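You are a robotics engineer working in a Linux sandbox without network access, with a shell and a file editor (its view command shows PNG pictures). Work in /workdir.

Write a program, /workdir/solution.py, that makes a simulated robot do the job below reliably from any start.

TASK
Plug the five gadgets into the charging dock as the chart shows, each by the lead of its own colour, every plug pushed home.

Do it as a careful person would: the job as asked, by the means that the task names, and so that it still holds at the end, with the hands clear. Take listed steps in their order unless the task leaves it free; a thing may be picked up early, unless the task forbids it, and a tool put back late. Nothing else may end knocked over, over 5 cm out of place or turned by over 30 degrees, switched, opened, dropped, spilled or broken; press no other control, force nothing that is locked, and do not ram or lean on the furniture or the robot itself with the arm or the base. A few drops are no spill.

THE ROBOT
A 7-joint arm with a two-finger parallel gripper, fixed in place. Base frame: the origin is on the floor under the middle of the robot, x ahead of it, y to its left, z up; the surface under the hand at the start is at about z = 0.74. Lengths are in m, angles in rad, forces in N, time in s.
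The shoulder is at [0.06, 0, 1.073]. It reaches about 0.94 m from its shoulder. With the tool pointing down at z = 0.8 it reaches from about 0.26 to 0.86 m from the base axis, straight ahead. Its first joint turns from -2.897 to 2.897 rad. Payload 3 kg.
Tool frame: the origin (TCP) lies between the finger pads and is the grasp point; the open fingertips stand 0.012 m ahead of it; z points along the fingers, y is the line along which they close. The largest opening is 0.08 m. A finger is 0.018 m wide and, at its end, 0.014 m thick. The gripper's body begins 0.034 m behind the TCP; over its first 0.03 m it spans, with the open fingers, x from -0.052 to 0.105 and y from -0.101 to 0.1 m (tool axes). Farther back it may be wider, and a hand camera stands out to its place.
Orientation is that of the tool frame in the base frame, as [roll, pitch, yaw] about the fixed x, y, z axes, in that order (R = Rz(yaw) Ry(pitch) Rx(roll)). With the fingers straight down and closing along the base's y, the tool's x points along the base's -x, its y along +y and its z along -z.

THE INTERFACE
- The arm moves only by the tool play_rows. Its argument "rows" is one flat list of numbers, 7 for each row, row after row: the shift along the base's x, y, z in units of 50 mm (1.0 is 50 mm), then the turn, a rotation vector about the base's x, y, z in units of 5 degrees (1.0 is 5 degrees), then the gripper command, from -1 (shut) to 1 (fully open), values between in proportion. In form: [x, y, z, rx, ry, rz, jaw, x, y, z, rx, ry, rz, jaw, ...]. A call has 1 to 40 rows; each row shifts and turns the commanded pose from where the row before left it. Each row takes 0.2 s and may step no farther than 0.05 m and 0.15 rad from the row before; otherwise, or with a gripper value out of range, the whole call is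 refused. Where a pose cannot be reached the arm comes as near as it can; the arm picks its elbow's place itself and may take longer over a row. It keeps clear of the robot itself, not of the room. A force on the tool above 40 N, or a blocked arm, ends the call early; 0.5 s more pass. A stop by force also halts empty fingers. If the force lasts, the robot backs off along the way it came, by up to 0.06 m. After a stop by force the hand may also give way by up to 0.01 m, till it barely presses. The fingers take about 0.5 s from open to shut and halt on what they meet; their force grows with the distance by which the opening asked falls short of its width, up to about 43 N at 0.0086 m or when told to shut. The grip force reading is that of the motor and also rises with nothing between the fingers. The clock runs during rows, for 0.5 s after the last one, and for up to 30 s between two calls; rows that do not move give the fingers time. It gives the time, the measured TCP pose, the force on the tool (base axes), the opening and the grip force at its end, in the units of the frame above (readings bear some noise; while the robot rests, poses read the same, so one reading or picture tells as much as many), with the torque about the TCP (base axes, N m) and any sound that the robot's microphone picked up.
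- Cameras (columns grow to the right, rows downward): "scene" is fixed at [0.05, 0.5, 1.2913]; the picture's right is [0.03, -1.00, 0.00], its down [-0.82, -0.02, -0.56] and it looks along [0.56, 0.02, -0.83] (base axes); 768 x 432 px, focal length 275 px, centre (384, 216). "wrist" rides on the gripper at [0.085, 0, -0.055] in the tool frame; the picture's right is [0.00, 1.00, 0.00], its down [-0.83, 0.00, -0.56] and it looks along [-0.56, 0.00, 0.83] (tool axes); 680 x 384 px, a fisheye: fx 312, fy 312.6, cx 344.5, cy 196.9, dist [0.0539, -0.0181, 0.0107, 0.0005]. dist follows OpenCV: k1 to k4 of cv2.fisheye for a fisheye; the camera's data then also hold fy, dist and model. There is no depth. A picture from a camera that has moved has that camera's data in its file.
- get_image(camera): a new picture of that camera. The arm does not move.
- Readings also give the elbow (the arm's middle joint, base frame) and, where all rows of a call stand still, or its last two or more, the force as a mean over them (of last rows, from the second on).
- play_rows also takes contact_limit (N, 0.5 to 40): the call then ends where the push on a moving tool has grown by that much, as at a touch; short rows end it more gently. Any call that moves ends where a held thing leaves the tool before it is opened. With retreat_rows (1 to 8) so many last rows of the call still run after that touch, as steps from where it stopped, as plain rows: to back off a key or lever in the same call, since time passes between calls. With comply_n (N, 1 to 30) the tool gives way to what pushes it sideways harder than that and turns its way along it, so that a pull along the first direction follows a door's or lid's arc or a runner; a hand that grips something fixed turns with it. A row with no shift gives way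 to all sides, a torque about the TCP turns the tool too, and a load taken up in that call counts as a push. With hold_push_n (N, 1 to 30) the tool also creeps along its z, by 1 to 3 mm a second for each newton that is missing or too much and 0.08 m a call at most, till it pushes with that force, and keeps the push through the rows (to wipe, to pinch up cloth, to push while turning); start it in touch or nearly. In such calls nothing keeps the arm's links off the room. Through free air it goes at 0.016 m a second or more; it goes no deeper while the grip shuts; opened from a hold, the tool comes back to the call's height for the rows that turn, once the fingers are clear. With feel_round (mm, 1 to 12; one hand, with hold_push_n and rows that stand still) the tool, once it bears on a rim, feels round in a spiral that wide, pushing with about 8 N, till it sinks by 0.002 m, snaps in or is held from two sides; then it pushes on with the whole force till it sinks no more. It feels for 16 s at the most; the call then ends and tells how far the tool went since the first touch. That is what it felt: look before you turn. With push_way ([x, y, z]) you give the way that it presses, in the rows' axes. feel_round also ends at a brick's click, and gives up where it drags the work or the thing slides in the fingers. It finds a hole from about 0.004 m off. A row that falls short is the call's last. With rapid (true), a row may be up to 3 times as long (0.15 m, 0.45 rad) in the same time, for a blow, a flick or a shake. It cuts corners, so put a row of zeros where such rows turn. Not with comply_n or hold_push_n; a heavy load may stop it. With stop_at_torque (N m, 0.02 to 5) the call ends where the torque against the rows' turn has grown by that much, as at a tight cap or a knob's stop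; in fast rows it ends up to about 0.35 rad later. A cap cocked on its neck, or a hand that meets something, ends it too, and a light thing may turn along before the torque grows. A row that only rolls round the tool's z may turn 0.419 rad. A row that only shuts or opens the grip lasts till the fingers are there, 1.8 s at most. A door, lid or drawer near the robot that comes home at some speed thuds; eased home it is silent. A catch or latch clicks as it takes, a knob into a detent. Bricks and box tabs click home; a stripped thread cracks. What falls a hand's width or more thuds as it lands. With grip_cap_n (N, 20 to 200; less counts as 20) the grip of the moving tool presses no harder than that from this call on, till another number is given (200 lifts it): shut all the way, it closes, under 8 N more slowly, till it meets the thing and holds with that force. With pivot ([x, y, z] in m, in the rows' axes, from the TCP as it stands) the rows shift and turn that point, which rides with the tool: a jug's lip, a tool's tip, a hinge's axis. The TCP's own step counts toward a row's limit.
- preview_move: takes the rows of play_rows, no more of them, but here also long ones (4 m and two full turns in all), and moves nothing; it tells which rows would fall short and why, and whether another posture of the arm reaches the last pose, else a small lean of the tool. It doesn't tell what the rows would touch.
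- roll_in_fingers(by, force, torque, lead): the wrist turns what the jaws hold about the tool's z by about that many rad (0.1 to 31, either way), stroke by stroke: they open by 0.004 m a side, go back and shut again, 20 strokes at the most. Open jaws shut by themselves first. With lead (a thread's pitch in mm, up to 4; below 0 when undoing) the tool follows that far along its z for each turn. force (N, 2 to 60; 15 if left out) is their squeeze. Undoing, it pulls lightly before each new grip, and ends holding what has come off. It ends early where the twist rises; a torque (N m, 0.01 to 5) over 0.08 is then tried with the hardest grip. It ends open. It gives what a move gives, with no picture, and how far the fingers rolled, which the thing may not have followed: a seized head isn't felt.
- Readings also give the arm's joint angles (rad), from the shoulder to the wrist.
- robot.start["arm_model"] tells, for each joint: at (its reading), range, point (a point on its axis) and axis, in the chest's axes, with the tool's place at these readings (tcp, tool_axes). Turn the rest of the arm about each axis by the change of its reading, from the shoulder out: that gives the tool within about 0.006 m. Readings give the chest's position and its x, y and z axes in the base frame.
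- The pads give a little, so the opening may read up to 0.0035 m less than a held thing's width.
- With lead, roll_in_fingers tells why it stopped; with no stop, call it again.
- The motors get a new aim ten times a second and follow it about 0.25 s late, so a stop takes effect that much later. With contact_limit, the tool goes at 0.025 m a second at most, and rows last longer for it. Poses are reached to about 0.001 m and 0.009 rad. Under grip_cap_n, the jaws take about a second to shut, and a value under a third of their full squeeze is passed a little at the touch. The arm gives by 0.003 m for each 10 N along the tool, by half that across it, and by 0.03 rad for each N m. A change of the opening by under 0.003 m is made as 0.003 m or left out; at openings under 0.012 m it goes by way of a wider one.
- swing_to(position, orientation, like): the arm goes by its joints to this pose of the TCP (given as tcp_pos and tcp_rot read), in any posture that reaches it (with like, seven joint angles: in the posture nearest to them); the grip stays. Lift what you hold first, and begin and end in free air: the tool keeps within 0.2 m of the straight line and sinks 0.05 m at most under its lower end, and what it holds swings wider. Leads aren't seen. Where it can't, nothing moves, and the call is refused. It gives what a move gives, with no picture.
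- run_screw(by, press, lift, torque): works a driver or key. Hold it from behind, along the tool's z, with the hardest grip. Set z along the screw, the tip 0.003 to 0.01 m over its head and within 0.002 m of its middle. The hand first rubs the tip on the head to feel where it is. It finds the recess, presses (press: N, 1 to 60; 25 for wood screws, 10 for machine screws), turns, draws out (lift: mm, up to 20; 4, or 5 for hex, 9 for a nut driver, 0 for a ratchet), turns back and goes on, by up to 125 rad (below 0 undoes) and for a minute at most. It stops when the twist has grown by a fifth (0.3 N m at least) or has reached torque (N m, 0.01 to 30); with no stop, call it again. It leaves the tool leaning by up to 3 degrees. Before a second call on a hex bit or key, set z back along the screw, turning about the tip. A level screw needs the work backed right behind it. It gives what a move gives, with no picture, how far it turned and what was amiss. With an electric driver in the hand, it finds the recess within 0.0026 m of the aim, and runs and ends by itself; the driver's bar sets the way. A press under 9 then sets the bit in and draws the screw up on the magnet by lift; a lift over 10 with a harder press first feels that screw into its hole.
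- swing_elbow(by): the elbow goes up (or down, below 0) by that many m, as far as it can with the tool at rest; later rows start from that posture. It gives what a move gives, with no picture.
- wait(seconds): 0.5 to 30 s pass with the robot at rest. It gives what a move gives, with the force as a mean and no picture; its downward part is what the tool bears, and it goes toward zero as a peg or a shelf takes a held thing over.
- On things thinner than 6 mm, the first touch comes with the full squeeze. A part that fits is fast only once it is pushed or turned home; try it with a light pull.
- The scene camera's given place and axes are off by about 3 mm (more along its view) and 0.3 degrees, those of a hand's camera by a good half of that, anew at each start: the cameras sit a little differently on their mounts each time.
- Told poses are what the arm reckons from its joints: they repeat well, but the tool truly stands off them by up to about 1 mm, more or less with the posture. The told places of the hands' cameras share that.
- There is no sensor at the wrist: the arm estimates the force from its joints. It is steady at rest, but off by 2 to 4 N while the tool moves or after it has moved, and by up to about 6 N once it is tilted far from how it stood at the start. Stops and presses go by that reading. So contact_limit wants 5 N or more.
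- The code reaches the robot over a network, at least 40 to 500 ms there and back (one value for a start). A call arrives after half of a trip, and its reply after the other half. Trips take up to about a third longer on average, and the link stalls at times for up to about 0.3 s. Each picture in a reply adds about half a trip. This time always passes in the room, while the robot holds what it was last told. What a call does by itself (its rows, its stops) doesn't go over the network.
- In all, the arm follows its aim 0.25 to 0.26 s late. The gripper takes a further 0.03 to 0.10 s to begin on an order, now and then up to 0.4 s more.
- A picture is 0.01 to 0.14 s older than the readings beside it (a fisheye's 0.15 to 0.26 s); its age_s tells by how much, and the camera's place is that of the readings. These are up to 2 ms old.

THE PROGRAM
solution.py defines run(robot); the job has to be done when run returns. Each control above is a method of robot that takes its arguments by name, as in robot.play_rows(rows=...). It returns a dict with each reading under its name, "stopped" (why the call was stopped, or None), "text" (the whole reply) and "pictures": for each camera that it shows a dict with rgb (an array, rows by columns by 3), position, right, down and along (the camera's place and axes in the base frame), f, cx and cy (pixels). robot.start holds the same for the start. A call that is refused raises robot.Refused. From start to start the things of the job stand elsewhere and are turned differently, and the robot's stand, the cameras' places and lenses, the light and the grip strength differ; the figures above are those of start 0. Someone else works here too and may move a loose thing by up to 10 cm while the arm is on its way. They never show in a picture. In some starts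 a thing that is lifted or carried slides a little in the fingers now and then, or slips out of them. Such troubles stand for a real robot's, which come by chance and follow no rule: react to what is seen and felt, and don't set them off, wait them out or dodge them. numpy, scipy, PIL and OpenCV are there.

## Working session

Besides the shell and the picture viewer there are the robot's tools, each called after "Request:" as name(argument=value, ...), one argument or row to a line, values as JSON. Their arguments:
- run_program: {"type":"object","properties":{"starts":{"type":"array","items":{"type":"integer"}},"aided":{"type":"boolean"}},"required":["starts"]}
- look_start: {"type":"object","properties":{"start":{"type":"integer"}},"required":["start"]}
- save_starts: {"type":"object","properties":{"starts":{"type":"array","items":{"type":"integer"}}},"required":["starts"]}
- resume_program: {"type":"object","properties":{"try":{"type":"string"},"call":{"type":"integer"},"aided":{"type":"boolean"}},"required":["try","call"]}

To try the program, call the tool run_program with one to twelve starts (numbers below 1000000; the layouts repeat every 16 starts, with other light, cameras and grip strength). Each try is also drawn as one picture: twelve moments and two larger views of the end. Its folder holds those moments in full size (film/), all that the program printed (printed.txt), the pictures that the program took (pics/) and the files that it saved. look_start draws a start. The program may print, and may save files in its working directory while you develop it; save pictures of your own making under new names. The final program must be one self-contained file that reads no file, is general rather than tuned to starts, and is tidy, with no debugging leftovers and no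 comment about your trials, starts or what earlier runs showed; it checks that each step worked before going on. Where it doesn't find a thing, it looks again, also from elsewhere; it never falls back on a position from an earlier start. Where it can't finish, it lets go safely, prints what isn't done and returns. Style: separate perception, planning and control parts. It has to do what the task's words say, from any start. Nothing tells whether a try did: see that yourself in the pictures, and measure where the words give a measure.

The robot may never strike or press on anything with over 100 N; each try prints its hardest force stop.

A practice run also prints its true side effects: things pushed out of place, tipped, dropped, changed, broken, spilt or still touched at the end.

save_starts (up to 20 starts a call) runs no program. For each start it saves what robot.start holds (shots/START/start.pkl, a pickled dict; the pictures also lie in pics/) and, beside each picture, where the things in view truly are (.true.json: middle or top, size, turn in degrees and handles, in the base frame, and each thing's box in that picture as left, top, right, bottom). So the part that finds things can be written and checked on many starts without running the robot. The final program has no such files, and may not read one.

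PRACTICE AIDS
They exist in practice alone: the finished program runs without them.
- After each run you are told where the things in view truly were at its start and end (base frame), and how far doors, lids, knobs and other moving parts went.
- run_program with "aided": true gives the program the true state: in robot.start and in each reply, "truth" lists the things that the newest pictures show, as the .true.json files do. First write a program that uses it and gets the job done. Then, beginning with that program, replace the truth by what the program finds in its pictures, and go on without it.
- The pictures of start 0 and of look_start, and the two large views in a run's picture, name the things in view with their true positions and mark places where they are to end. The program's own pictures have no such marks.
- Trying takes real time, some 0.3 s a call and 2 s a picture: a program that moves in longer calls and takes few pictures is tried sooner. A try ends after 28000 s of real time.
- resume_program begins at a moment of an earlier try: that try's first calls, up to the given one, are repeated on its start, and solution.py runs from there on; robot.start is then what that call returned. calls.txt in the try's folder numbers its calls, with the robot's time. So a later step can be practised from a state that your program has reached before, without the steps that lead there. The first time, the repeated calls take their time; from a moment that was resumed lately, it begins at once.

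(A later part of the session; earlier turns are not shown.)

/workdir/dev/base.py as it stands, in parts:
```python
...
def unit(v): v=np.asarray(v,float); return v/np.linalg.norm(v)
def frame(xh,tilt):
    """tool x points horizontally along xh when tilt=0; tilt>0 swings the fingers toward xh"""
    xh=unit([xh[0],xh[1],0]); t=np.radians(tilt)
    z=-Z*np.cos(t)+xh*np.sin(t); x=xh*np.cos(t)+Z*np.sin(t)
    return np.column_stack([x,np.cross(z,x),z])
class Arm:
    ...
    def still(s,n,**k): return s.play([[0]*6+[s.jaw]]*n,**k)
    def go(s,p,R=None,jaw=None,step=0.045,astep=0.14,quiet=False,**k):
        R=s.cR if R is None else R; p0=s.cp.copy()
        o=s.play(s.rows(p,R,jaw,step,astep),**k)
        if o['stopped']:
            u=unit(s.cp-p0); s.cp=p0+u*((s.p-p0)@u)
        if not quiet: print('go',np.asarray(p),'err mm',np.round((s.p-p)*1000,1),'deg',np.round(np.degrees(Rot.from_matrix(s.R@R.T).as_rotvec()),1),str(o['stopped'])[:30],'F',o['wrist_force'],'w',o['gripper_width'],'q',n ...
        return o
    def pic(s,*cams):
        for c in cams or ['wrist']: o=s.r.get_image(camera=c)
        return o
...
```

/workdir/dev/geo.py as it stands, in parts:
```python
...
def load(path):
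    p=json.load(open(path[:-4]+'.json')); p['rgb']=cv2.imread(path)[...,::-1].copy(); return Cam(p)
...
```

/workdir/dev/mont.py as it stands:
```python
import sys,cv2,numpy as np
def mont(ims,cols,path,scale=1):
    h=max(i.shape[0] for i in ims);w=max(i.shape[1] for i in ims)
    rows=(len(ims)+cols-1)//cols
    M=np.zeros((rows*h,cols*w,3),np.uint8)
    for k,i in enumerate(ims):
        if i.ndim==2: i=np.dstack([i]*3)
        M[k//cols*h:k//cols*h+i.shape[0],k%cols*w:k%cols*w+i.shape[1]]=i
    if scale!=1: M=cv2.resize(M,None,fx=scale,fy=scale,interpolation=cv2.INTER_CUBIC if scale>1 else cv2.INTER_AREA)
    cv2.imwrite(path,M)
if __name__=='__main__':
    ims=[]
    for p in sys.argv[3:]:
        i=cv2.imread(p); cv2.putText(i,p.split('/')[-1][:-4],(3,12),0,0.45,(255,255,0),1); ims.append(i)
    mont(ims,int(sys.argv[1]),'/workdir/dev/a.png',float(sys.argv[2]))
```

```bash
cd /workdir; cat dev/e6.py; echo ------; cat dev/e7.py; echo -----; cat dev/m3.py; python3 -c "
import json;print(json.dumps(json.load(open('shots/0/pics/000_scene.true.json')))[:3000])"
```

```text
def run(robot):
    a=Arm(robot); a.jaw=-1
    n=unit([1,1,0]); d=unit([1,-1,0])
    P=a.p.copy()
    def tr(o):
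        print([t for t in o['truth'] if t['name']=='wide blue plug'])
    good=[]
    for dd in [-0.4,-1.0,0.2,-1.6,0.8,-2.2,1.4]:
        L=[]
        for dn in np.arange(0.6,4.1,0.4):
            T=P+(dd*d+dn*n)/1000
            rows=a.rows([a.cp[0],a.cp[1],0.813],a.cR,step=0.003)+a.rows([T[0],T[1],0.813],a.cR)+a.rows([T[0],T[1],0.806],a.cR,step=0.003)
            o=a.play(rows)
            e=(a.p-P)*1000
            L.append('(%.1f %.1f %.1f F%.0f)'%(e@d,e@n,a.p[2]*1000-800,o['wrist_force'][2]))
            if a.p[2]<0.8072: good.append(a.p.copy())
        print(dd,' '.join(L))
    tr(a.pic())
    T=np.median(good,0)
    for k in range(5):
        a.go([a.cp[0],a.cp[1],0.814],quiet=True);a.go([T[0],T[1],0.814],quiet=True); a.go([T[0],T[1],0.806],step=0.003,quiet=True)
        if a.p[2]<0.8072: break
    for z in np.arange(0.8045,0.783,-0.0015):
        o=a.go([T[0],T[1],z],quiet=True)
        e=(a.p-P)*1000
        print('%.4f'%z,'at',np.round([e@d,e@n,a.p[2]*1000],1),'F',np.round([np.dot(o['wrist_force'],d),np.dot(o['wrist_force'],n),o['wrist_force'][2]],1),o['stopped'],[l for l in o['text'].split('\n') if 'sound' in l or 'hear' in l or 'click' in l], [k for k in o if 'sound' in k])
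        if o['wrist_force'][2]>30: break
    tr(a.pic())
------
def run(robot):
    a=Arm(robot); a.jaw=-1
    n=unit([1,1,0]); d=unit([1,-1,0]); S=np.array([0.4719,0.5002,0.7736])
    def tr(o):
        print([t for t in o['truth'] if 'blue' in t['name']])
    a.play([[0,0,0.011/0.05,0,0,0,-1]]); a.sync(); print(a.o['text'])
    a.go(a.cp,jaw=0.022/0.04-1); a.pic()
    a.go(a.cp-a.cR[:,2]*0.04,step=0.01); a.pic('wrist','scene')
    a.go(a.cp-n*0.08+Z*0.08,step=0.02); a.pic('wrist','scene')
    a.go(S-n*0.05+Z*0.22,frame(-n,0)); tr(a.pic())
    a.go(S-n*0.05+Z*0.25+d*0.2,frame(-n,0)); tr(a.pic('wrist','scene'))
-----
from geo import *
from mont import mont
from scipy.optimize import least_squares
import copy
files=[f'../runs/002_start0/pics/{k:03d}_wrist.png' for k in [0,2,4,7,9,11,14]]+[f'../runs/003_start0/pics/{k:03d}_wrist.png' for k in [3,6,8,10,26,30]]
cams=[load(f) for f in files]
n=np.array([1,1,0])/2**.5; d=np.array([1,-1,0])/2**.5
S=np.array([0.4719,0.5002,0.773])
res=0.00025
ref=cv2.cvtColor(cams[2].warp(S,d,-n,760,280,res),cv2.COLOR_RGB2GRAY).astype(np.float32)
def hp(g): return cv2.GaussianBlur(g,(0,0),1.5)-cv2.GaussianBlur(g,(0,0),15)
ref=hp(ref)
feats=[(i*0.034,v) for i in range(-2,3) for v in (0,-0.021)]
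obs=[]
for ci,c in enumerate(cams):
    g=hp(cv2.cvtColor(c.warp(S,d,-n,760,280,res),cv2.COLOR_RGB2GRAY).astype(np.float32))
    for fi,(a,b) in enumerate(feats):
        x=int(round(379.5+a/res)); y=int(round(139.5-b/res)); hx,hy=(40,22) if b==0 else (36,36)
        t=ref[y-hy:y+hy,x-hx:x+hx]; m=18
        r=cv2.matchTemplate(g[y-hy-m:y+hy+m,x-hx-m:x+hx+m],t,cv2.TM_CCOEFF_NORMED)
        _,v,_,(i,j)=cv2.minMaxLoc(r)
        if v<0.85 or min(i,j)==0 or max(i,j)>=r.shape[0]-1: continue
        dx=i-m+0.5*(r[j,i-1]-r[j,i+1])/(r[j,i-1]-2*v+r[j,i+1]); dy=j-m+0.5*(r[j-1,i]-r[j+1,i])/(r[j-1,i]-2*v+r[j+1,i])
        obs.append((ci,fi,c.project(S+d*(a+dx*res)+n*(b-dy*res))))
print(len(obs))
def fix(c,x):
    c=copy.copy(c); c.pos=c.pos+x[:3]@c.R; c.R=Rot.from_rotvec(x[3:6]).as_matrix()@c.R; return c
def f(x):
    cs=[fix(c,x) for c in cams]; F=x[7:].reshape(-1,2)
    r=[cs[ci].project(S+d*(feats[fi][0]+F[fi,0])+n*(feats[fi][1]+F[fi,1])+[0,0,x[6]])-p for ci,fi,p in obs]
    return np.concatenate(r+[x[:3]/0.002*0.4,x[3:6]/0.003*0.4])
s=least_squares(f,np.zeros(27),x_scale=0.001,loss='soft_l1',f_scale=0.5)
print('cam',s.x[:3]*1000,np.degrees(s.x[3:6]),'z',S[2]+s.x[6]); print(s.x[7:].reshape(-1,2).T*1000)
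r=f(s.x)[:-6].reshape(-1,2); 
for ci in range(len(cams)):
    k=[i for i,o in enumerate(obs) if o[0]==ci]
    if k: print(files[ci][-27:],len(k),r[k].mean(0),r[k].std(0),np.linalg.norm(cams[ci].pos-S))
np.save('cal0.npy',s.x[:6])
g=cv2.cvtColor(cams[2].warp(S,d,-n,760,280,res),cv2.COLOR_RGB2GRAY).astype(float)
for i in range(-2,3):
    x=int(380+i*136); w=g[110:170,x-45:x+45]; t=(np.percentile(w,5)+np.percentile(w,80))/2; yy,xx=np.nonzero(w<t)
    print(i,(xx.mean()+x-45-379.5)*res*1000-i*34,-(yy.mean()+110-139.5)*res*1000,xx.std()*12**.5*res*1000,yy.std()*12**.5*res*1000)
ims=[cv2.resize(cv2.imread(f'../runs/004_start0/pics/{k:03d}_wrist.png')[170:384,270:420],None,fx=3,fy=3,interpolation=cv2.INTER_CUBIC) for k in (58,60,63)]
mont([np.clip(i*1.6,0,255).astype(np.uint8) for i in ims],3,'a.png')
{"time_s": 0.0, "things": [{"name": "red lead", "centre": [0.278, 0.75, 0.742], "corners": [[0.223, 0.809, 0.742], [0.307, 0.658, 0.744], [0.344, 0.678, 0.745], [0.252, 0.828, 0.742]], "top_z": 0.745, "box": [228, 243, 316, 296]}, {"name": "wide red plug", "centre": [0.317, 0.641, 0.744], "size": [0.009, 0.016, 0.046], "yaw": 37.0, "tilt": 90, "foot_top_z": [0.74, 0.749], "box": [315, 247, 336, 260]}, {"name": "small red plug", "centre": [0.354, 0.662, 0.745], "size": [0.01, 0.01, 0.042], "yaw": -69.0, "tilt": 90, "foot_top_z": [0.74, 0.75], "box": [309, 235, 327, 244]}, {"name": "green lead", "centre": [0.581, 0.187, 0.742], "corners": [[0.509, 0.25, 0.744], [0.614, 0.112, 0.742], [0.641, 0.131, 0.742], [0.542, 0.276, 0.744]], "top_z": 0.745, "box": [477, 155, 532, 190]}, {"name": "wide green plug", "centre": [0.497, 0.266, 0.744], "size": [0.009, 0.016, 0.046], "yaw": -110.0, "tilt": 90, "foot_top_z": [0.74, 0.749], "box": [475, 189, 490, 200]}, {"name": "small green plug", "centre":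 [0.532, 0.29, 0.744], "size": [0.008, 0.012, 0.039], "yaw": 124.0, "tilt": 90, "foot_top_z": [0.74, 0.748], "box": [465, 180, 477, 188]}, {"name": "blue lead", "centre": [0.259, 0.536, 0.743], "corners": [[0.196, 0.571, 0.744], [0.304, 0.452, 0.744], [0.336, 0.479, 0.744], [0.233, 0.603, 0.745]], "top_z": 0.746, "box": [336, 249, 411, 313]}, {"name": "wide blue plug", "centre": [0.318, 0.437, 0.744], "size": [0.009, 0.016, 0.046], "yaw": 20.0, "tilt": 90, "foot_top_z": [0.74, 0.749], "box": [411, 248, 427, 264]}, {"name": "small blue plug", "centre": [0.348, 0.467, 0.744], "size": [0.008, 0.012, 0.039], "yaw": -56.0, "tilt": 90, "foot_top_z": [0.74, 0.748], "box": [397, 238, 412, 250]}, {"name": "pink lead", "centre": [0.187, 0.64, 0.742], "corners": [[0.136, 0.7, 0.742], [0.118, 0.673, 0.742], [0.25, 0.568, 0.744], [0.277, 0.601, 0.744]], "top_z": 0.745, "box": [277, 273, 355, 357]}, {"name": "wide pink plug", "centre": [0.267, 0.556, 0.744], "size": [0.009, 0.016, 0.046], "yaw": -26.0, "tilt": 90, "foot_top_z": [0.74, 0.749], "box": [354, 267, 371, 286]}, {"name": "small pink plug", "centre": [0.291, 0.591, 0.744], "size": [0.008, 0.012, 0.039], "yaw": -36.0, "tilt": 90, "foot_top_z": [0.74, 0.748], "box": [339, 259, 354, 273]}, {"name": "yellow lead", "centre": [0.561, 0.315, 0.742], "corners": [[0.488, 0.376, 0.744], [0.467, 0.34, 0.744], [0.622, 0.264, 0.742], [0.637, 0.294, 0.742]], "top_z": 0.745, "box": [440, 155, 477, 203]}, {"name": "wide yellow plug", "centre": [0.45, 0.351, 0.744], "size": [0.009, 0.016, 0.046], "yaw": 142.0, "tilt": 90, "foot_top_z": [0.74, 0.749], "box": [445, 202, 457, 216]}, {"name": "small yellow plug", "centre": [0.474, 0.385, 0.744], "size": [0.008, 0.012, 0.039], "yaw": 143.0, "tilt": 90, "foot_top_z": [0.74, 0.748], "box": [431, 195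, 441, 206]}, {"name": "music player", "centre": [0.529, 0.557, 0.798], "size": [0.056, 0.018, 0.1], "yaw": -45.0, "tilt": 0, "foot_top_z": [0.748, 0.848], "box": [356, 146, 378, 182]}]}
```

```bash
cd /workdir/dev; cat > kin.py <<'EOF'
import numpy as np, pickle
from scipy.spatial.transform import Rotation as Rot
from base import frame, unit, Z
def rodr(a,t):
    K=np.array([[0,-a[2],a[1]],[a[2],0,-a[0]],[-a[1],a[0],0]]); return np.eye(3)+np.sin(t)*K+(1-np.cos(t))*K@K
class Kin:
    def __init__(s,start):
        m=start['arm_model']; C=np.array(start['chest axes']).T; o=np.array(start['chest position'])
        s.q0=np.array(m['at']); s.ax=np.array([unit(C@a) for a in m['axis']]); s.pt=np.array(m['point'])@C.T+o
        s.lim=np.array(m['range']); s.p0=C@m['tcp']+o; s.R0=C@np.array(m['tool_axes']).T
    def fk(s,q):
        R=np.eye(3); t=np.zeros(3); A=[];P=[]
        for a,p,d in zip(s.ax,s.pt,q-s.q0):
            A.append(R@a);P.append(R@p+t); r=rodr(a,d); t=t+R@(p-r@p); R=R@r
        return R@s.p0+t,R@s.R0,np.array(A),np.array(P)
    def ik(s,p,R,q,it=60,m=0.05):
        q=np.array(q,float); lo,hi=s.lim[:,0]+m,s.lim[:,1]-m
        for _ in range(it):
            a,b,A,P=s.fk(q); e=np.r_[p-a,0.3*Rot.from_matrix(R@b.T).as_rotvec()]
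            if np.linalg.norm(e)<2e-4: break
            J=np.vstack([np.cross(A,a-P).T,0.3*A.T])
            for k in range(3):
                dq=J.T@np.linalg.solve(J@J.T+1e-4*np.eye(6),e)
                b=((q<=lo+1e-9)&(dq<0))|((q>=hi-1e-9)&(dq>0))
                if not b.any(): break
                J[:,b]=0
            q=np.clip(q+dq*min(1,0.3/max(np.abs(dq).max(),1e-9)),lo,hi)
        return q,np.linalg.norm(e)
    def nominal(s,p,R):
        q=np.array([np.arctan2(p[1],p[0]-0.06),0.3,0,1.8,0,1.0,0.])
        _,b,_,_=s.fk(q); w=b.T@R; q[6]=np.arctan2(w[1,0],w[0,0])
        if q[6]>2.07+0.28: q[6]-=2*np.pi
        return s.ik(p,R,q)
LAY={0:(0.473,0.501),1:(0.367,0.535),2:(0.402,0.57),3:(0.474,0.571),7:(0.508,0.465),9:(0.508,0.536),10:(0.367,0.466),13:(0.472,0.361),15:(0.638,-0.08)}
if __name__=='__main__':
    np.set_printoptions(precision=2,suppress=True,linewidth=200)
    for L,xy in LAY.items():
        k=Kin(pickle.load(open(f'../shots/{L}/start.pkl','rb')))
        n=unit([1,1,0]) if L!=15 else unit([1,0,0]); d=np.cross(n,Z); S=np.array([*xy,0])
        print('layout',L,k.pt[0])
        def t(name,dd,nn,z,xh,tilt):
            q,e=k.nominal(S+dd*d+nn*n+z*Z,frame(xh,tilt)); print('  %-22s'%name,q,'' if e<1e-3 else 'FAIL %.0f'%(e*1000))
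        t('dock 40',0,-0.012,0.796,-n,-40); t('dock 20',0,-0.005,0.796,-n,-20)
        t('radio T out',-0.156,0.08,0.875,-d,0); t('torch T out',0.156,0.08,0.883,d,0); t('torch W 15',0.156,0.08,0.883,-n,-15)
        t('speaker T',-0.078,0.08,0.855,-d,0)
        t('P1 +d',-0.05,-0.11,0.77,d,-32);t('P1 -d',0.05,-0.11,0.77,-d,-32);t('P1 -n',0,-0.11,0.77,-n,-32)
        t('pick left',-0.2,-0.05,0.755,d,45);t('pick right',0.2,-0.05,0.755,-d,45);t('pick left out',-0.25,-0.1,0.755,-d,45);t('pick right out',0.25,-0.1,0.755,d,45); t('pick toward robot',-0.1,-0.1,0.755,-n,45)
EOF
python3 kin.py
```

```text
layout 0 [ 0.06 -0.    1.07]
  dock 40                [ 1.13  0.74 -0.26  2.19 -0.08 -0.47  0.3 ] 
  dock 20                [ 0.93  0.65 -0.05  2.06 -0.06  0.08  0.17] 
  radio T out            [ 1.08  0.89 -0.    1.21 -0.    1.04  1.86] 
  torch T out            [ 0.66  0.78 -0.    1.39 -0.    0.97 -1.7 ] 
  torch W 15             [ 0.64  0.67  0.02  1.67  0.04  0.54 -0.17] 
  speaker T              [ 0.98  0.85 -0.    1.34 -0.    0.95  1.76] 
  P1 +d                  [ 0.6   0.6   0.31  2.15  0.84  0.53 -2.26] 
  P1 -d                  [ 1.62  0.73 -0.68  2.16 -0.21  0.53  2.02] 
  P1 -n                  [ 1.19  0.66 -0.28  2.45 -0.11 -0.5   0.34] 
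  pick left              [ 1.48  1.06 -0.16  1.29 -0.51  1.32 -0.72] 
  pick right             [0.22 0.89 0.19 1.63 0.63 1.09 0.72] 
  pick left out          [0.7  0.85 0.55 1.93 1.03 0.41 0.87] 
  pick right out         [ 0.99  0.74 -0.41  2.04 -1.05  0.59 -0.72] 
  pick toward robot      [1.   1.02 0.03 1.31 0.14 1.58 0.18] 
layout 1 [ 0.06 -0.    1.07]
  dock 40                [ 1.71  0.81 -0.66  2.29 -0.23 -0.48  0.82] 
  dock 20                [ 1.21  0.6  -0.16  2.17 -0.2   0.04  0.49] 
  radio T out            [1.22 0.84 0.   1.3  0.   1.   2.01] 
  torch T out            [ 0.79  0.6   0.    1.7   0.    0.84 -1.56] 
  torch W 15             [ 0.79  0.53 -0.    1.93 -0.    0.42  0.01] 
  speaker T              [1.13 0.77 0.   1.49 0.   0.88 1.91] 
  P1 +d                  [ 0.72  0.57  0.42  2.25  1.03  0.37 -2.26] 
  P1 -d                  [ 2.    0.77 -0.8   2.23  0.07  0.61  2.01] 
  P1 -n                  [ 1.84  0.75 -0.71  2.52 -0.31 -0.51  0.92] 
  pick left              [ 1.61  1.15 -0.13  1.1  -0.43  1.47 -0.66] 
  pick right             [0.31 0.72 0.23 1.98 0.8  0.89 0.63] 
  pick left out          [0.79 0.93 0.7  1.92 1.08 0.2  0.9 ] 
  pick right out         [ 1.09  0.62 -0.3   2.21 -1.08  0.71 -0.54] 
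  pick toward robot      [1.14 0.96 0.04 1.43 0.24 1.49 0.28] 
layout 2 [ 0.06 -0.    1.07]
  dock 40                [ 1.55  0.83 -0.56  2.12 -0.23 -0.39  0.74] 
  dock 20                [ 1.14  0.68 -0.12  2.   -0.16  0.13  0.43] 
  radio T out            [ 1.2   1.07 -0.    0.89  0.    1.18  1.98] 
  torch T out            [ 0.79  0.75  0.    1.44 -0.    0.95 -1.56] 
  torch W 15             [ 0.79  0.65 -0.    1.71 -0.    0.52  0.01] 
  speaker T              [ 1.1   0.94 -0.    1.17  0.    1.02  1.89] 
  P1 +d                  [ 0.72  0.65  0.38  2.11  0.86  0.42 -2.13] 
  P1 -d                  [ 1.83  0.81 -0.71  2.06 -0.01  0.67  2.02] 
  P1 -n                  [ 1.66  0.74 -0.59  2.38 -0.3  -0.42  0.82] 
  pick left              [ 1.56  1.42 -0.16  0.61 -0.41  1.66 -0.79] 
  pick right             [0.33 0.82 0.24 1.8  0.74 0.94 0.73] 
  pick left out          [0.84 0.97 0.61 1.78 0.93 0.3  1.05] 
  pick right out         [ 1.1   0.7  -0.32  2.06 -0.97  0.73 -0.66] 
  pick toward robot      [1.11 1.13 0.05 1.1  0.21 1.65 0.3 ] 
layout 3 [ 0.06 -0.    1.07]
  dock 40                [ 1.24  0.84 -0.33  1.98 -0.13 -0.33  0.45] 
  dock 20                [ 1.    0.76 -0.06  1.83 -0.09  0.21  0.26] 
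  radio T out            [ 1.12  1.22 -0.    0.63  0.    1.29  1.9 ] FAIL 15
  torch T out            [ 0.73  0.98 -0.    1.04  0.    1.12 -1.63] 
  torch W 15             [ 0.72  0.81  0.01  1.42  0.02  0.65 -0.07] 
  speaker T              [ 1.02  1.17 -0.    0.77  0.    1.21  1.81] 
  P1 +d                  [ 0.67  0.71  0.31  1.97  0.73  0.54 -2.09] 
  P1 -d                  [ 1.6   0.83 -0.62  1.93 -0.14  0.68  2.01] 
  P1 -n                  [ 1.31  0.72 -0.35  2.27 -0.17 -0.36  0.5 ] 
  pick left              [ 1.52  1.59 -0.53  0.36 -0.08  1.69 -0.96] FAIL 7
  pick right             [0.3  0.97 0.22 1.5  0.64 1.08 0.82] 
  pick left out          [0.8  0.98 0.52 1.69 0.85 0.44 1.09] 
  pick right out         [ 1.03  0.81 -0.36  1.88 -0.9   0.7  -0.81] 
  pick toward robot      [1.04 1.38 0.05 0.63 0.16 1.89 0.27] 
layout 7 [0.06 0.   1.07]
  dock 40                [ 0.85  0.72 -0.05  2.21 -0.01 -0.48  0.06] 
  dock 20                [ 0.81  0.64 -0.01  2.08 -0.01  0.07  0.03] 
  radio T out            [ 1.01  0.84 -0.    1.31 -0.    0.99  1.8 ] 
  torch T out            [ 0.59  0.81 -0.    1.35 -0.    0.99 -1.77] 
  torch W 15             [ 0.56  0.69  0.03  1.63  0.06  0.56 -0.26] 
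  speaker T              [ 0.91  0.82 -0.    1.4  -0.    0.92  1.69] 
  P1 +d                  [ 0.53  0.59  0.27  2.16  0.81  0.58 -2.31] 
  P1 -d                  [ 1.52  0.72 -0.68  2.19 -0.28  0.47  2.  ] 
  P1 -n                  [ 0.87  0.63 -0.06  2.47 -0.02 -0.52  0.06] 
  pick left              [ 1.43  0.98 -0.17  1.46 -0.56  1.21 -0.71] 
  pick right             [0.16 0.95 0.18 1.52 0.58 1.17 0.71] 
  pick left out          [0.65 0.8  0.49 1.98 1.07 0.49 0.79] 
  pick right out         [ 0.94  0.77 -0.47  2.   -1.07  0.52 -0.77] 
  pick toward robot      [0.93 0.99 0.02 1.37 0.1  1.56 0.12] 
layout 9 [ 0.06 -0.    1.07]
  dock 40                [ 1.06  0.81 -0.2   2.01 -0.07 -0.36  0.26] 
  dock 20                [ 0.91  0.74 -0.04  1.87 -0.05  0.18  0.15] 
  radio T out            [ 1.06  1.23  0.    0.59 -0.    1.31  1.85] 
  torch T out            [ 0.67  1.    0.    1.01 -0.    1.14 -1.69] 
  torch W 15             [ 0.65  0.82  0.02  1.4   0.03  0.66 -0.15] 
  speaker T              [ 0.96  1.08  0.    0.93 -0.    1.13  1.75] 
  P1 +d                  [ 0.61  0.69  0.29  1.98  0.73  0.59 -2.16] 
  P1 -d                  [ 1.49  0.79 -0.59  1.98 -0.23  0.62  2.01] 
  P1 -n                  [ 1.1   0.7  -0.21  2.3  -0.09 -0.4   0.28] 
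  pick left              [ 1.44  1.25 -0.18  0.95 -0.48  1.43 -0.83] 
  pick right             [0.25 1.02 0.2  1.4  0.6  1.16 0.81] 
  pick left out          [0.74 0.92 0.49 1.76 0.89 0.49 1.  ] 
  pick right out         [ 0.98  0.83 -0.4   1.87 -0.92  0.64 -0.85] 
  pick toward robot      [0.98 1.25 0.03 0.87 0.12 1.79 0.2 ] 
layout 10 [ 0.06 -0.    1.07]
  dock 40                [ 1.63  0.67 -0.61  2.48 -0.13 -0.53  0.6 ] FAIL 18
  dock 20                [ 1.17  0.5  -0.2   2.38 -0.21 -0.08  0.44] 
  radio T out            [ 1.19  0.63  0.    1.67 -0.    0.83  1.98] 
  torch T out            [ 0.72  0.48  0.    1.92 -0.    0.75 -1.64] 
  torch W 15             [ 0.7   0.42  0.02  2.12  0.04  0.35 -0.1 ] 
  speaker T              [ 1.08  0.6   0.    1.8  -0.    0.75  1.87] 
  P1 +d                  [ 0.7   0.46  0.37  2.41  1.2   0.41 -2.48] 
  P1 -d                  [ 2.04  0.69 -0.85  2.45  0.01  0.47  2.02] 
  P1 -n                  [ 1.72  0.59 -0.6   2.71 -0.12 -0.53  0.61] FAIL 21
  pick left              [ 1.61  0.92 -0.12  1.55 -0.48  1.28 -0.56] 
  pick right             [0.23 0.66 0.19 2.08 0.78 0.93 0.53] 
  pick left out          [0.71 0.82 0.71 2.1  1.41 0.23 0.57] 
  pick right out         [ 0.98  0.55 -0.31  2.35 -1.29  0.65 -0.43] 
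  pick toward robot      [1.11 0.8  0.03 1.75 0.23 1.35 0.21] 
layout 13 [ 0.06 -0.    1.07]
  dock 40                [ 0.41  0.55  0.3   2.52  0.11 -0.53 -0.27] FAIL 29
  dock 20                [ 0.65  0.48  0.07  2.42  0.07 -0.11 -0.15] 
  radio T out            [ 0.97  0.52  0.    1.87 -0.    0.75  1.76] 
  torch T out            [ 0.49  0.55  0.    1.8  -0.    0.8  -1.87] 
  torch W 15             [ 0.43  0.48  0.06  2.    0.13  0.41 -0.42] 
  speaker T              [ 0.85  0.53  0.    1.92 -0.    0.69  1.64] 
  P1 +d                  [ 0.48  0.42  0.22  2.44  0.97  0.58 -2.58] 
  P1 -d                  [ 1.66  0.65 -0.86  2.53 -0.35  0.23  2.03] 
  P1 -n                  [ 0.37  0.47  0.31  2.74  0.1  -0.53 -0.27] FAIL 33
  pick left              [ 1.44  0.72 -0.16  1.95 -0.67  1.03 -0.54] 
  pick right             [0.04 0.8  0.14 1.78 0.57 1.14 0.55] 
  pick left out          [0.66 0.59 0.42 2.3  1.4  0.54 0.46] 
  pick right out         [ 0.88  0.68 -0.56  2.22 -1.45  0.4  -0.5 ] 
  pick toward robot      [0.89 0.72 0.01 1.9  0.08 1.3  0.06] 
layout 15 [0.06 0.   1.07]
  dock 40                [-0.49  0.66  0.32  2.4   0.   -0.53 -0.3 ] FAIL 12
  dock 20                [-0.24  0.54  0.11  2.3   0.12 -0.04 -0.28] 
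  radio T out            [ 0.11  0.58 -0.    1.77  0.    0.8   1.69] 
  torch T out            [-0.34  0.67  0.    1.58 -0.    0.89 -1.92] 
  torch W 15             [-0.4   0.59  0.05  1.81  0.13  0.5  -0.47] 
  speaker T              [-0.    0.6  -0.    1.79  0.    0.75  1.57] 
  P1 +d                  [-0.39  0.48  0.2   2.33  0.83  0.64 -2.52] 
  P1 -d                  [ 0.67  0.66 -0.79  2.42 -0.47  0.25  2.02] 
  P1 -n                  [-0.67  0.58  0.47  2.64  0.15 -0.53 -0.48] FAIL 18
  pick left              [ 0.59  0.74 -0.18  1.93 -0.71  0.99 -0.59] 
  pick right             [-0.77  0.93  0.13  1.54  0.51  1.26  0.6 ] 
  pick left out          [-0.19  0.61  0.38  2.25  1.25  0.6   0.53] 
  pick right out         [ 0.11  0.8  -0.65  2.09 -1.27  0.3  -0.67] 
  pick toward robot      [0.03 0.78 0.   1.77 0.02 1.37 0.02] 
```

```bash
cd /workdir; cat > dev/e10.py <<'EOF'
def run(robot):
    a=Arm(robot); a.jaw=-1
    n=unit([1,1,0]); d=unit([1,-1,0]); S=np.array([0.4738,0.502,0.7736])
    def tr(o):
        for t in o['truth']:
            if t['name']=='wide blue plug':
                print('   tool frame centre',np.round((np.array(t['centre'])-a.p)@a.R*1000,1),'tilt',t['tilt'],'foot',t['foot_top_z'],'tool tilt',np.round(np.degrees(np.arccos(-a.R[2,2])),1))
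    tr(a.pic())
    a.go(a.cp+Z*0.05)
    C=S-0.125*n+0.0*d; C[2]=0.80
    a.go(C+Z*0.05,frame(d,-32)); a.go(C); tr(a.pic())
    a.go(C-Z*0.04,contact_limit=5,step=0.005); tr(a.pic())
    a.go(a.cp,grip_cap_n=20); a.still(3); print(a.o['grasp_force'],a.o['gripper_width'])
    for k in range(2):
        a.go(a.cp-Z*0.001)
    for k in range(7):
        o=a.go(a.cp+d*0.0025,quiet=True); print(k,np.round((a.p-a.cp)*1000,1),np.round([np.dot(o['wrist_force'],d),np.dot(o['wrist_force'],n),o['wrist_force'][2]],1),o['gripper_width'],o['grasp_force']); tr(a.pic())
    a.go(a.cp+Z*0.02,grip_cap_n=200); tr(a.pic('scene','wrist'))
    a.go(a.cp+Z*0.02,frame(d,-10)); tr(a.pic('scene','wrist'))
EOF
cat dev/base.py dev/e10.py > solution.py
```

```text
(no output)
```

Request:
resume_program(
  try="004_start0",
  call=49,
  aided=true,
)

```text
start 0: the program ran to its end; ended at 68 s after 31 calls; force stops 0; side effects: dock lead blue a is still touched; picture: runs/014_start0/film.png
truly, at the start (base frame, m): red lead middle [0.278, 0.75, 0.742]; wide red plug middle [0.317, 0.641, 0.744], turned 37.0 degrees; small red plug middle [0.354, 0.662, 0.745], turned -69.0 degrees; green lead middle [0.581, 0.187, 0.742]; wide green plug middle [0.497, 0.266, 0.744], turned -110.0 degrees; small green plug middle [0.532, 0.29, 0.744], turned 124.0 degrees; blue lead middle [0.259, 0.536, 0.743]; wide blue plug middle [0.318, 0.437, 0.744], turned 20.0 degrees; small blue plug middle [0.348, 0.467, 0.744], turned -56.0 degrees; pink lead middle [0.187, 0.64, 0.742]; wide pink plug middle [0.267, 0.556, 0.744], turned -26.0 degrees; small pink plug middle [0.291, 0.591, 0.744], turned -36.0 degrees; yellow lead middle [0.561, 0.315, 0.742]; wide yellow plug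 middle [0.45, 0.351, 0.744], turned 142.0 degrees; small yellow plug middle [0.474, 0.385, 0.744], turned 143.0 degrees; music player middle [0.529, 0.557, 0.798], turned -45.0 degrees
truly, at the end (base frame, m): red lead middle [0.278, 0.75, 0.742]; wide red plug middle [0.317, 0.641, 0.744], turned 37.0 degrees; small red plug middle [0.354, 0.662, 0.745], turned -69.0 degrees; green lead middle [0.581, 0.187, 0.742]; blue lead middle [0.312, 0.434, 0.774]; wide blue plug middle [0.394, 0.405, 0.798], turned 135.0 degrees; small blue plug middle [0.414, 0.429, 0.744], turned -108.0 degrees; pink lead middle [0.187, 0.64, 0.742]; wide pink plug middle [0.267, 0.556, 0.744], turned -39.0 degrees; small pink plug middle [0.291, 0.591, 0.744], turned -36.0 degrees; yellow lead middle [0.561, 0.315, 0.742]; wide yellow plug middle [0.45, 0.351, 0.744], turned 142.0 degrees; small yellow plug middle [0.474, 0.385, 0.744], turned 143.0 degrees; music player middle [0.529, 0.557, 0.798], turned -45.0 degrees; hand warmer middle [0.584, 0.502, 0.797], turned -45.0 degrees; pocket speaker middle [0.474, 0.612, 0.79], turned -45.0 degrees
o [0.3854 0.4136 0.85  ] err mm [ 0.5 -0.5  0.7] deg [ 0.1  0.2 -0.2] None F [0.5, 0.0, 1.1] w 0.0149 q [-0.56  1.21  1.27  2.24 -0.9   0.77 -1.09] t 50.0
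go [0.3854 0.4136 0.8   ] err mm [ 0.1 -0.1  0. ] deg [ 0.1  0.2 -0.3] None F [0.3, -1.3, 2.6] w 0.0149 q [-0.5   1.25  1.16  2.21 -0.96  0.7  -1.11] t 51.0
   tool frame centre [-1.4  0.8 16.3] tilt 9 foot [0.764, 0.81] tool tilt 32.2
go [0.3854 0.4136 0.76  ] err mm [-0.3 -0.4 16. ] deg [ 0.   0.1 -0.3] stopped in row 8: the force on F [1.0, -0.6, 2.8] w 0.0149 q [-0.47  1.26  1.1   2.19 -0.98  0.66 -1.12] t 53.4
   tool frame centre [-1.4  0.2 16.2] tilt 9 foot [0.74, 0.786] tool tilt 32.1
go [0.3854 0.4136 0.776 ] err mm [-0.1 -0.5  0. ] deg [ 0.1  0.2 -0.3] None F [1.6, -0.4, 1.8] w 0.0154 q [-0.47  1.27  1.1   2.19 -0.98  0.66 -1.12] t 54.6
23.0 0.0154
go [0.3854 0.4136 0.775 ] err mm [-0.1 -0.5  1. ] deg [ 0.1  0.2 -0.3] None F [1.0, -0.9, 4.5] w 0.0154 q [-0.47  1.27  1.1   2.19 -0.98  0.66 -1.12] t 56.7
go [0.3854 0.4136 0.774 ] err mm [-0.1 -0.5  2. ] deg [ 0.2  0.2 -0.2] None F [0.7, -1.3, 7.0] w 0.0154 q [-0.47  1.27  1.1   2.19 -0.98  0.66 -1.12] t 57.5
0 [-0.7  0.3  2. ] [ 0.1 -0.4  6.6] 0.0154 22.3
   tool frame centre [-1.8  0.5 16.4] tilt 9 foot [0.74, 0.786] tool tilt 32.0
1 [-0.7  0.7  2.1] [-2.2  0.4  7.3] 0.0154 22.3
   tool frame centre [-1.7  0.1 16.5] tilt 8 foot [0.74, 0.786] tool tilt 32.1
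2 [-0.9 -0.   2.3] [-1.6  0.4  6.2] 0.0154 22.7
   tool frame centre [-1.6 -0.6 16.7] tilt 7 foot [0.74, 0.786] tool tilt 32.0
3 [-0.7  0.1  2.1] [-2.1 -0.1  6.3] 0.0154 23.4
   tool frame centre [-2.1  0.3 16.8] tilt 6 foot [0.74, 0.786] tool tilt 32.1
4 [-1.2  0.5  2. ] [-2.4 -0.6  6.1] 0.0154 23.0
   tool frame centre [-2.  -0.4 16.6] tilt 5 foot [0.74, 0.786] tool tilt 32.1
5 [-1.   0.3  1.8] [-2.5  0.6  6.1] 0.0154 22.7
   tool frame centre [-2.6  0.3 16.7] tilt 2 foot [0.74, 0.786] tool tilt 32.1
6 [-0.4  0.2  1.8] [-2.2 -0.8  6.5] 0.0154 22.7
   tool frame centre [-3.4 -0.1 17.2] tilt 1 foot [0.74, 0.786] tool tilt 32.1
go [0.3978 0.4012 0.794 ] err mm [-0.1 -1.1 -0.1] deg [ 0.  -0.1 -0.1] None F [0.5, -0.7, 1.7] w 0.0149 q [-0.52  1.24  1.14  2.2  -0.94  0.7  -1.15] t 65.8
   tool frame centre [-3.7 -0.1 17.5] tilt 1 foot [0.758, 0.804] tool tilt 32.0
go [0.3978 0.4012 0.814 ] err mm [ 0.5 -0.4 -0.2] deg [-0.   0.1  0.2] None F [-0.6, 0.0, -0.3] w 0.0149 q [-0.37  0.96  1.13  2.22 -1.07  0.78 -0.88] t 67.5
   tool frame centre [-3.2  0.  16.6] tilt 21 foot [0.775, 0.82] tool tilt 10.0
```

```bash
cd /workdir; ls runs/014_start0/pics | grep png | tail -16; cd dev; python3 - <<'EOF'
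import cv2,glob,numpy as np
from mont import mont
f=sorted(glob.glob('../runs/014_start0/pics/*_wrist.png'))
ims=[cv2.resize(cv2.imread(p)[130:384,245:445],None,fx=2.2,fy=2.2,interpolation=cv2.INTER_CUBIC) for p in [f[-12],f[-10],f[-3],f[-1]]]
mont([np.clip(i*1.4,0,255).astype(np.uint8) for i in ims],4,'a.png')
EOF
```

```text
061_wrist.png
066_wrist.png
068_wrist.png
075_wrist.png
077_wrist.png
079_wrist.png
082_wrist.png
084_wrist.png
086_wrist.png
088_wrist.png
090_scene.png
091_wrist.png
093_scene.png
094_wrist.png
```

View /workdir/dev/a.png

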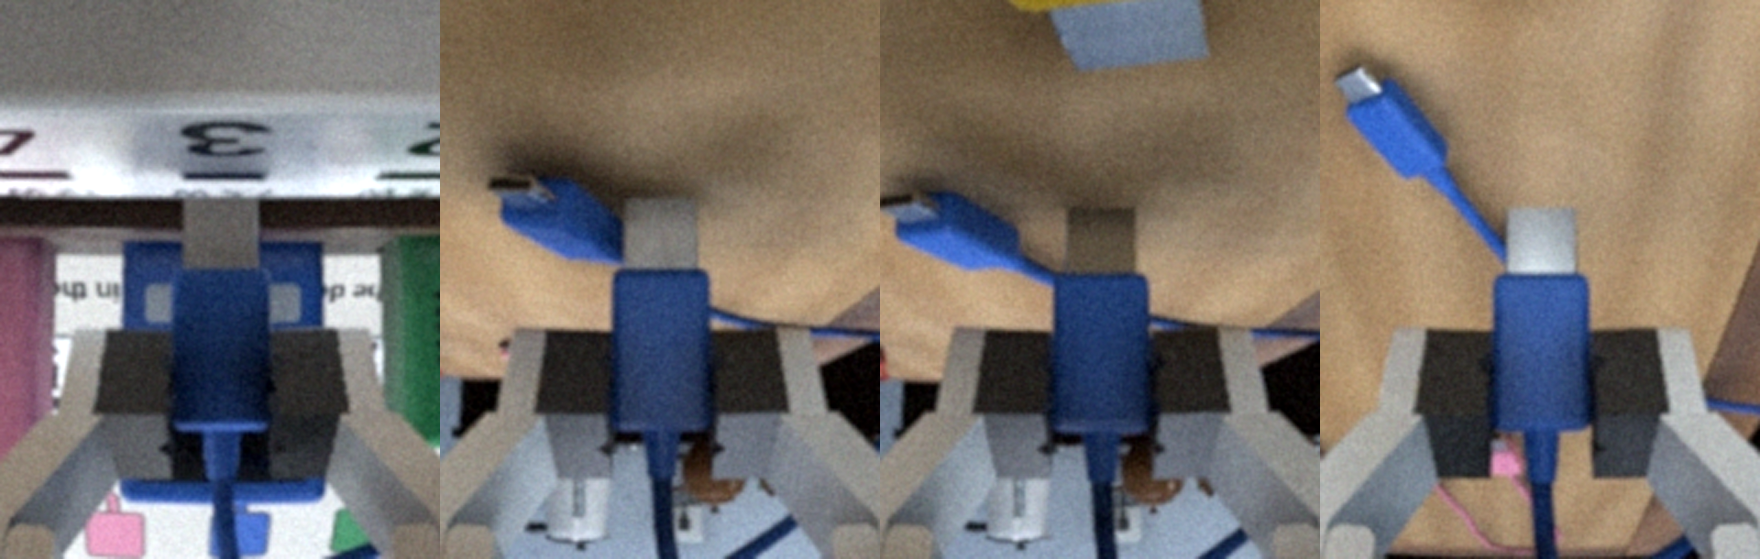

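View /workdir/runs/014_start0/film.png

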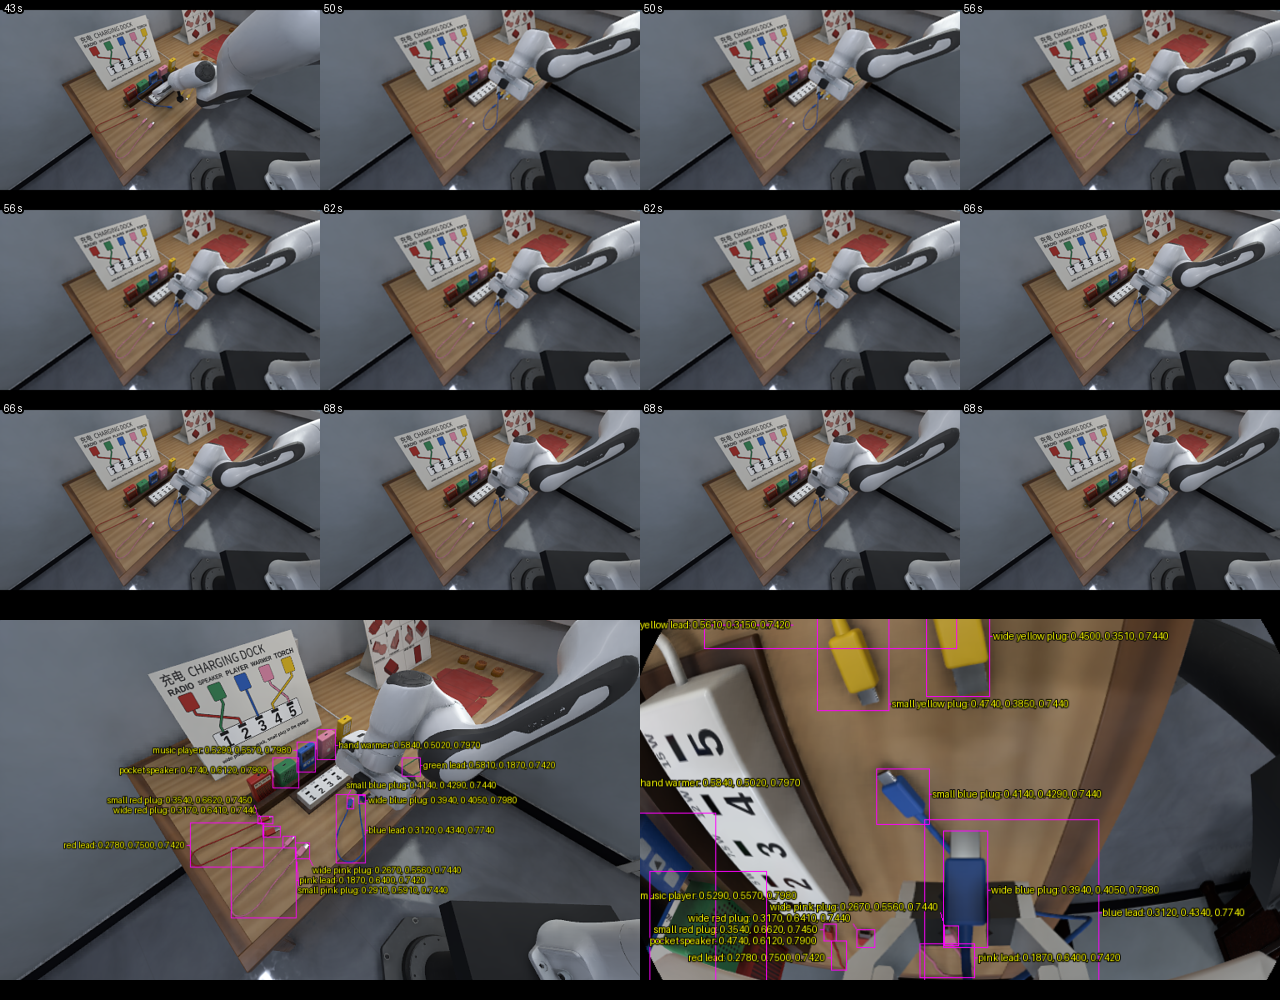

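```bash
cd /workdir; sed -n 58,75p runs/014_start0/calls.txt; cat > dev/e11.py <<'EOF'
def run(robot):
    a=Arm(robot); a.jaw=-1
    n=unit([1,1,0]); d=unit([1,-1,0]); S=np.array([0.4738,0.502,0.7736])
    def tr(o):
        for t in o['truth']:
            if t['name']=='wide blue plug':
                print('   tool frame centre',np.round((np.array(t['centre'])-a.p)@a.R*1000,1),'tilt',t['tilt'],'foot',t['foot_top_z'],'tool tilt',np.round(np.degrees(np.arccos(-a.R[2,2])),1))
    a.go(a.cp,grip_cap_n=20); a.still(3); print(a.o['grasp_force'],a.o['gripper_width'])
    a.go(a.cp-Z*0.0055,step=0.002); tr(a.pic())
    for k in range(7):
        o=a.go(a.cp+d*0.003,quiet=True); print(k,np.round((a.p-a.cp)*1000,1),np.round([np.dot(o['wrist_force'],d),np.dot(o['wrist_force'],n),o['wrist_force'][2]],1),o['gripper_width'],o['grasp_force']); tr(a.pic())
    a.go(a.cp+Z*0.02,grip_cap_n=200); tr(a.pic('scene','wrist'))
    a.go(a.cp+Z*0.02,frame(d,0)); tr(a.pic('scene','wrist'))
EOF
cat dev/base.py dev/e11.py > solution.py
```

```text
58 55.9 s play_rows
59 56.7 s play_rows
60 57.5 s play_rows
61 58.4 s play_rows
62 58.5 s get_image
63 59.4 s play_rows
64 59.5 s get_image
65 60.5 s play_rows
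66 60.6 s get_image
67 61.5 s play_rows
68 61.7 s get_image
69 62.6 s play_rows
70 62.8 s get_image
71 63.7 s play_rows
72 63.8 s get_image
73 64.7 s play_rows
74 64.9 s get_image
75 65.8 s play_rows
```

Request:
resume_program(
  try="014_start0",
  call=57,
  aided=true,
)

```text
start 0: the program ran to its end; ended at 69 s after 24 calls; force stops 0; side effects: dock lead blue a is still touched; picture: runs/015_start0/film.png
truly, at the start (base frame, m): red lead middle [0.278, 0.75, 0.742]; wide red plug middle [0.317, 0.641, 0.744], turned 37.0 degrees; small red plug middle [0.354, 0.662, 0.745], turned -69.0 degrees; green lead middle [0.581, 0.187, 0.742]; wide green plug middle [0.497, 0.266, 0.744], turned -110.0 degrees; small green plug middle [0.532, 0.29, 0.744], turned 124.0 degrees; blue lead middle [0.259, 0.536, 0.743]; wide blue plug middle [0.318, 0.437, 0.744], turned 20.0 degrees; small blue plug middle [0.348, 0.467, 0.744], turned -56.0 degrees; pink lead middle [0.187, 0.64, 0.742]; wide pink plug middle [0.267, 0.556, 0.744], turned -26.0 degrees; small pink plug middle [0.291, 0.591, 0.744], turned -36.0 degrees; yellow lead middle [0.561, 0.315, 0.742]; wide yellow plug middle [0.45, 0.351, 0.744], turned 142.0 degrees; small yellow plug middle [0.474, 0.385, 0.744], turned 143.0 degrees; music player middle [0.529, 0.557, 0.798], turned -45.0 degrees
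truly, at the end (base frame, m): red lead middle [0.278, 0.75, 0.742]; wide red plug middle [0.317, 0.641, 0.744], turned 37.0 degrees; small red plug middle [0.354, 0.662, 0.745], turned -69.0 degrees; green lead middle [0.581, 0.187, 0.742]; wide green plug middle [0.497, 0.266, 0.744], turned -110.0 degrees; small green plug middle [0.532, 0.29, 0.744], turned 124.0 degrees; blue lead middle [0.317, 0.42, 0.774]; wide blue plug middle [0.395, 0.404, 0.794], turned 135.0 degrees; small blue plug middle [0.421, 0.431, 0.744], turned -96.0 degrees; pink lead middle [0.187, 0.64, 0.742]; wide pink plug middle [0.267, 0.556, 0.744], turned -39.0 degrees; small pink plug middle [0.291, 0.591, 0.744], turned -36.0 degrees; yellow lead middle [0.561, 0.315, 0.742]; wide yellow plug middle [0.45, 0.351, 0.744], turned 142.0 degrees; small yellow plug middle [0.474, 0.385, 0.744], turned 143.0 degrees; music player middle [0.529, 0.557, 0.798], turned -45.0 degrees
go [0.3852 0.413  0.7759] err mm [0. 0. 0.] deg [0. 0. 0.] None F [1.6, -0.6, 1.7] w 0.0154 q [-0.47  1.27  1.1   2.19 -0.98  0.66 -1.12] t 55.5
23.3 0.0154
go [0.3852 0.413  0.7704] err mm [ 0.1 -0.1  5.5] deg [0.2 0.1 0.1] None F [-0.5, -2.8, 14.7] w 0.0154 q [-0.47  1.27  1.1   2.19 -0.98  0.66 -1.12] t 57.9
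   tool frame centre [-1.7  0.2 16.3] tilt 9 foot [0.74, 0.786] tool tilt 32.4
0 [-1.1  1.4  5.8] [-2.1 -1.8 14.4] 0.0154 22.6
   tool frame centre [-1.8 -0.3 16.8] tilt 7 foot [0.74, 0.786] tool tilt 32.3
1 [0.3 0.8 4.9] [-1.3 -1.6 13.9] 0.0154 20.9
   tool frame centre [-3.6  0.2 16.9] tilt 0 foot [0.74, 0.786] tool tilt 32.3
2 [-0.4  1.   4.7] [-1.3 -0.5 14.5] 0.0154 21.1
   tool frame centre [-3.4 -0.1 16.5] tilt 4 foot [0.74, 0.786] tool tilt 32.4
3 [0.  1.  4.1] [-0.6 -0.9  9.5] 0.0154 20.9
   tool frame centre [-5.3  0.2 17. ] tilt 10 foot [0.74, 0.786] tool tilt 32.3
4 [0.1 0.9 3.1] [-0.6 -0.6  8.7] 0.0154 20.9
   tool frame centre [-5.6  0.2 17.1] tilt 15 foot [0.739, 0.786] tool tilt 32.2
5 [0.3 0.9 2.2] [-0.6 -0.8  6. ] 0.0154 21.1
   tool frame centre [-7.5  0.3 17.3] tilt 20 foot [0.739, 0.785] tool tilt 32.2
6 [-0.3  1.5  1.5] [-0.8 -0.4  5.4] 0.0154 21.1
   tool frame centre [-8.5  0.3 17. ] tilt 23 foot [0.739, 0.784] tool tilt 32.2
go [0.4    0.3982 0.7904] err mm [-0.   0.  -0.2] deg [-0.1 -0.1  0.2] None F [0.3, 0.1, 0.7] w 0.0149 q [-0.52  1.25  1.14  2.2  -0.94  0.7  -1.16] t 66.9
   tool frame centre [-8.2  0.1 16. ] tilt 23 foot [0.758, 0.803] tool tilt 32.1
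go [0.4    0.3982 0.8104] err mm [ 0.6 -0.2  0.2] deg [-0.4 -0.3  0. ] None F [-0.4, 0.3, 1.2] w 0.0149 q [-0.26  0.86  1.09  2.21 -1.14  0.84 -0.76] t 69.0
   tool frame centre [-8.4 -0.3 16.5] tilt 9 foot [0.77, 0.817] tool tilt 0.5
```

```bash
cd /workdir; ls runs/010_start0/pics | grep png | tail -9; cd dev; python3 - <<'EOF'
import cv2,glob,numpy as np
from mont import mont
f=sorted(glob.glob('../runs/010_start0/pics/*.png'))[-7:]
ims=[]
for p in f:
    i=cv2.imread(p)
    if 'scene' in p: i=cv2.resize(i[100:330,220:560],(680,460),interpolation=cv2.INTER_CUBIC)[:384]
    ims.append(np.clip(i*1.3,0,255).astype(np.uint8))
mont(ims[1:],2,'a.png')
EOF
```

```text
166_wrist.png
169_wrist.png
170_scene.png
172_wrist.png
173_scene.png
175_wrist.png
177_wrist.png
178_scene.png
```

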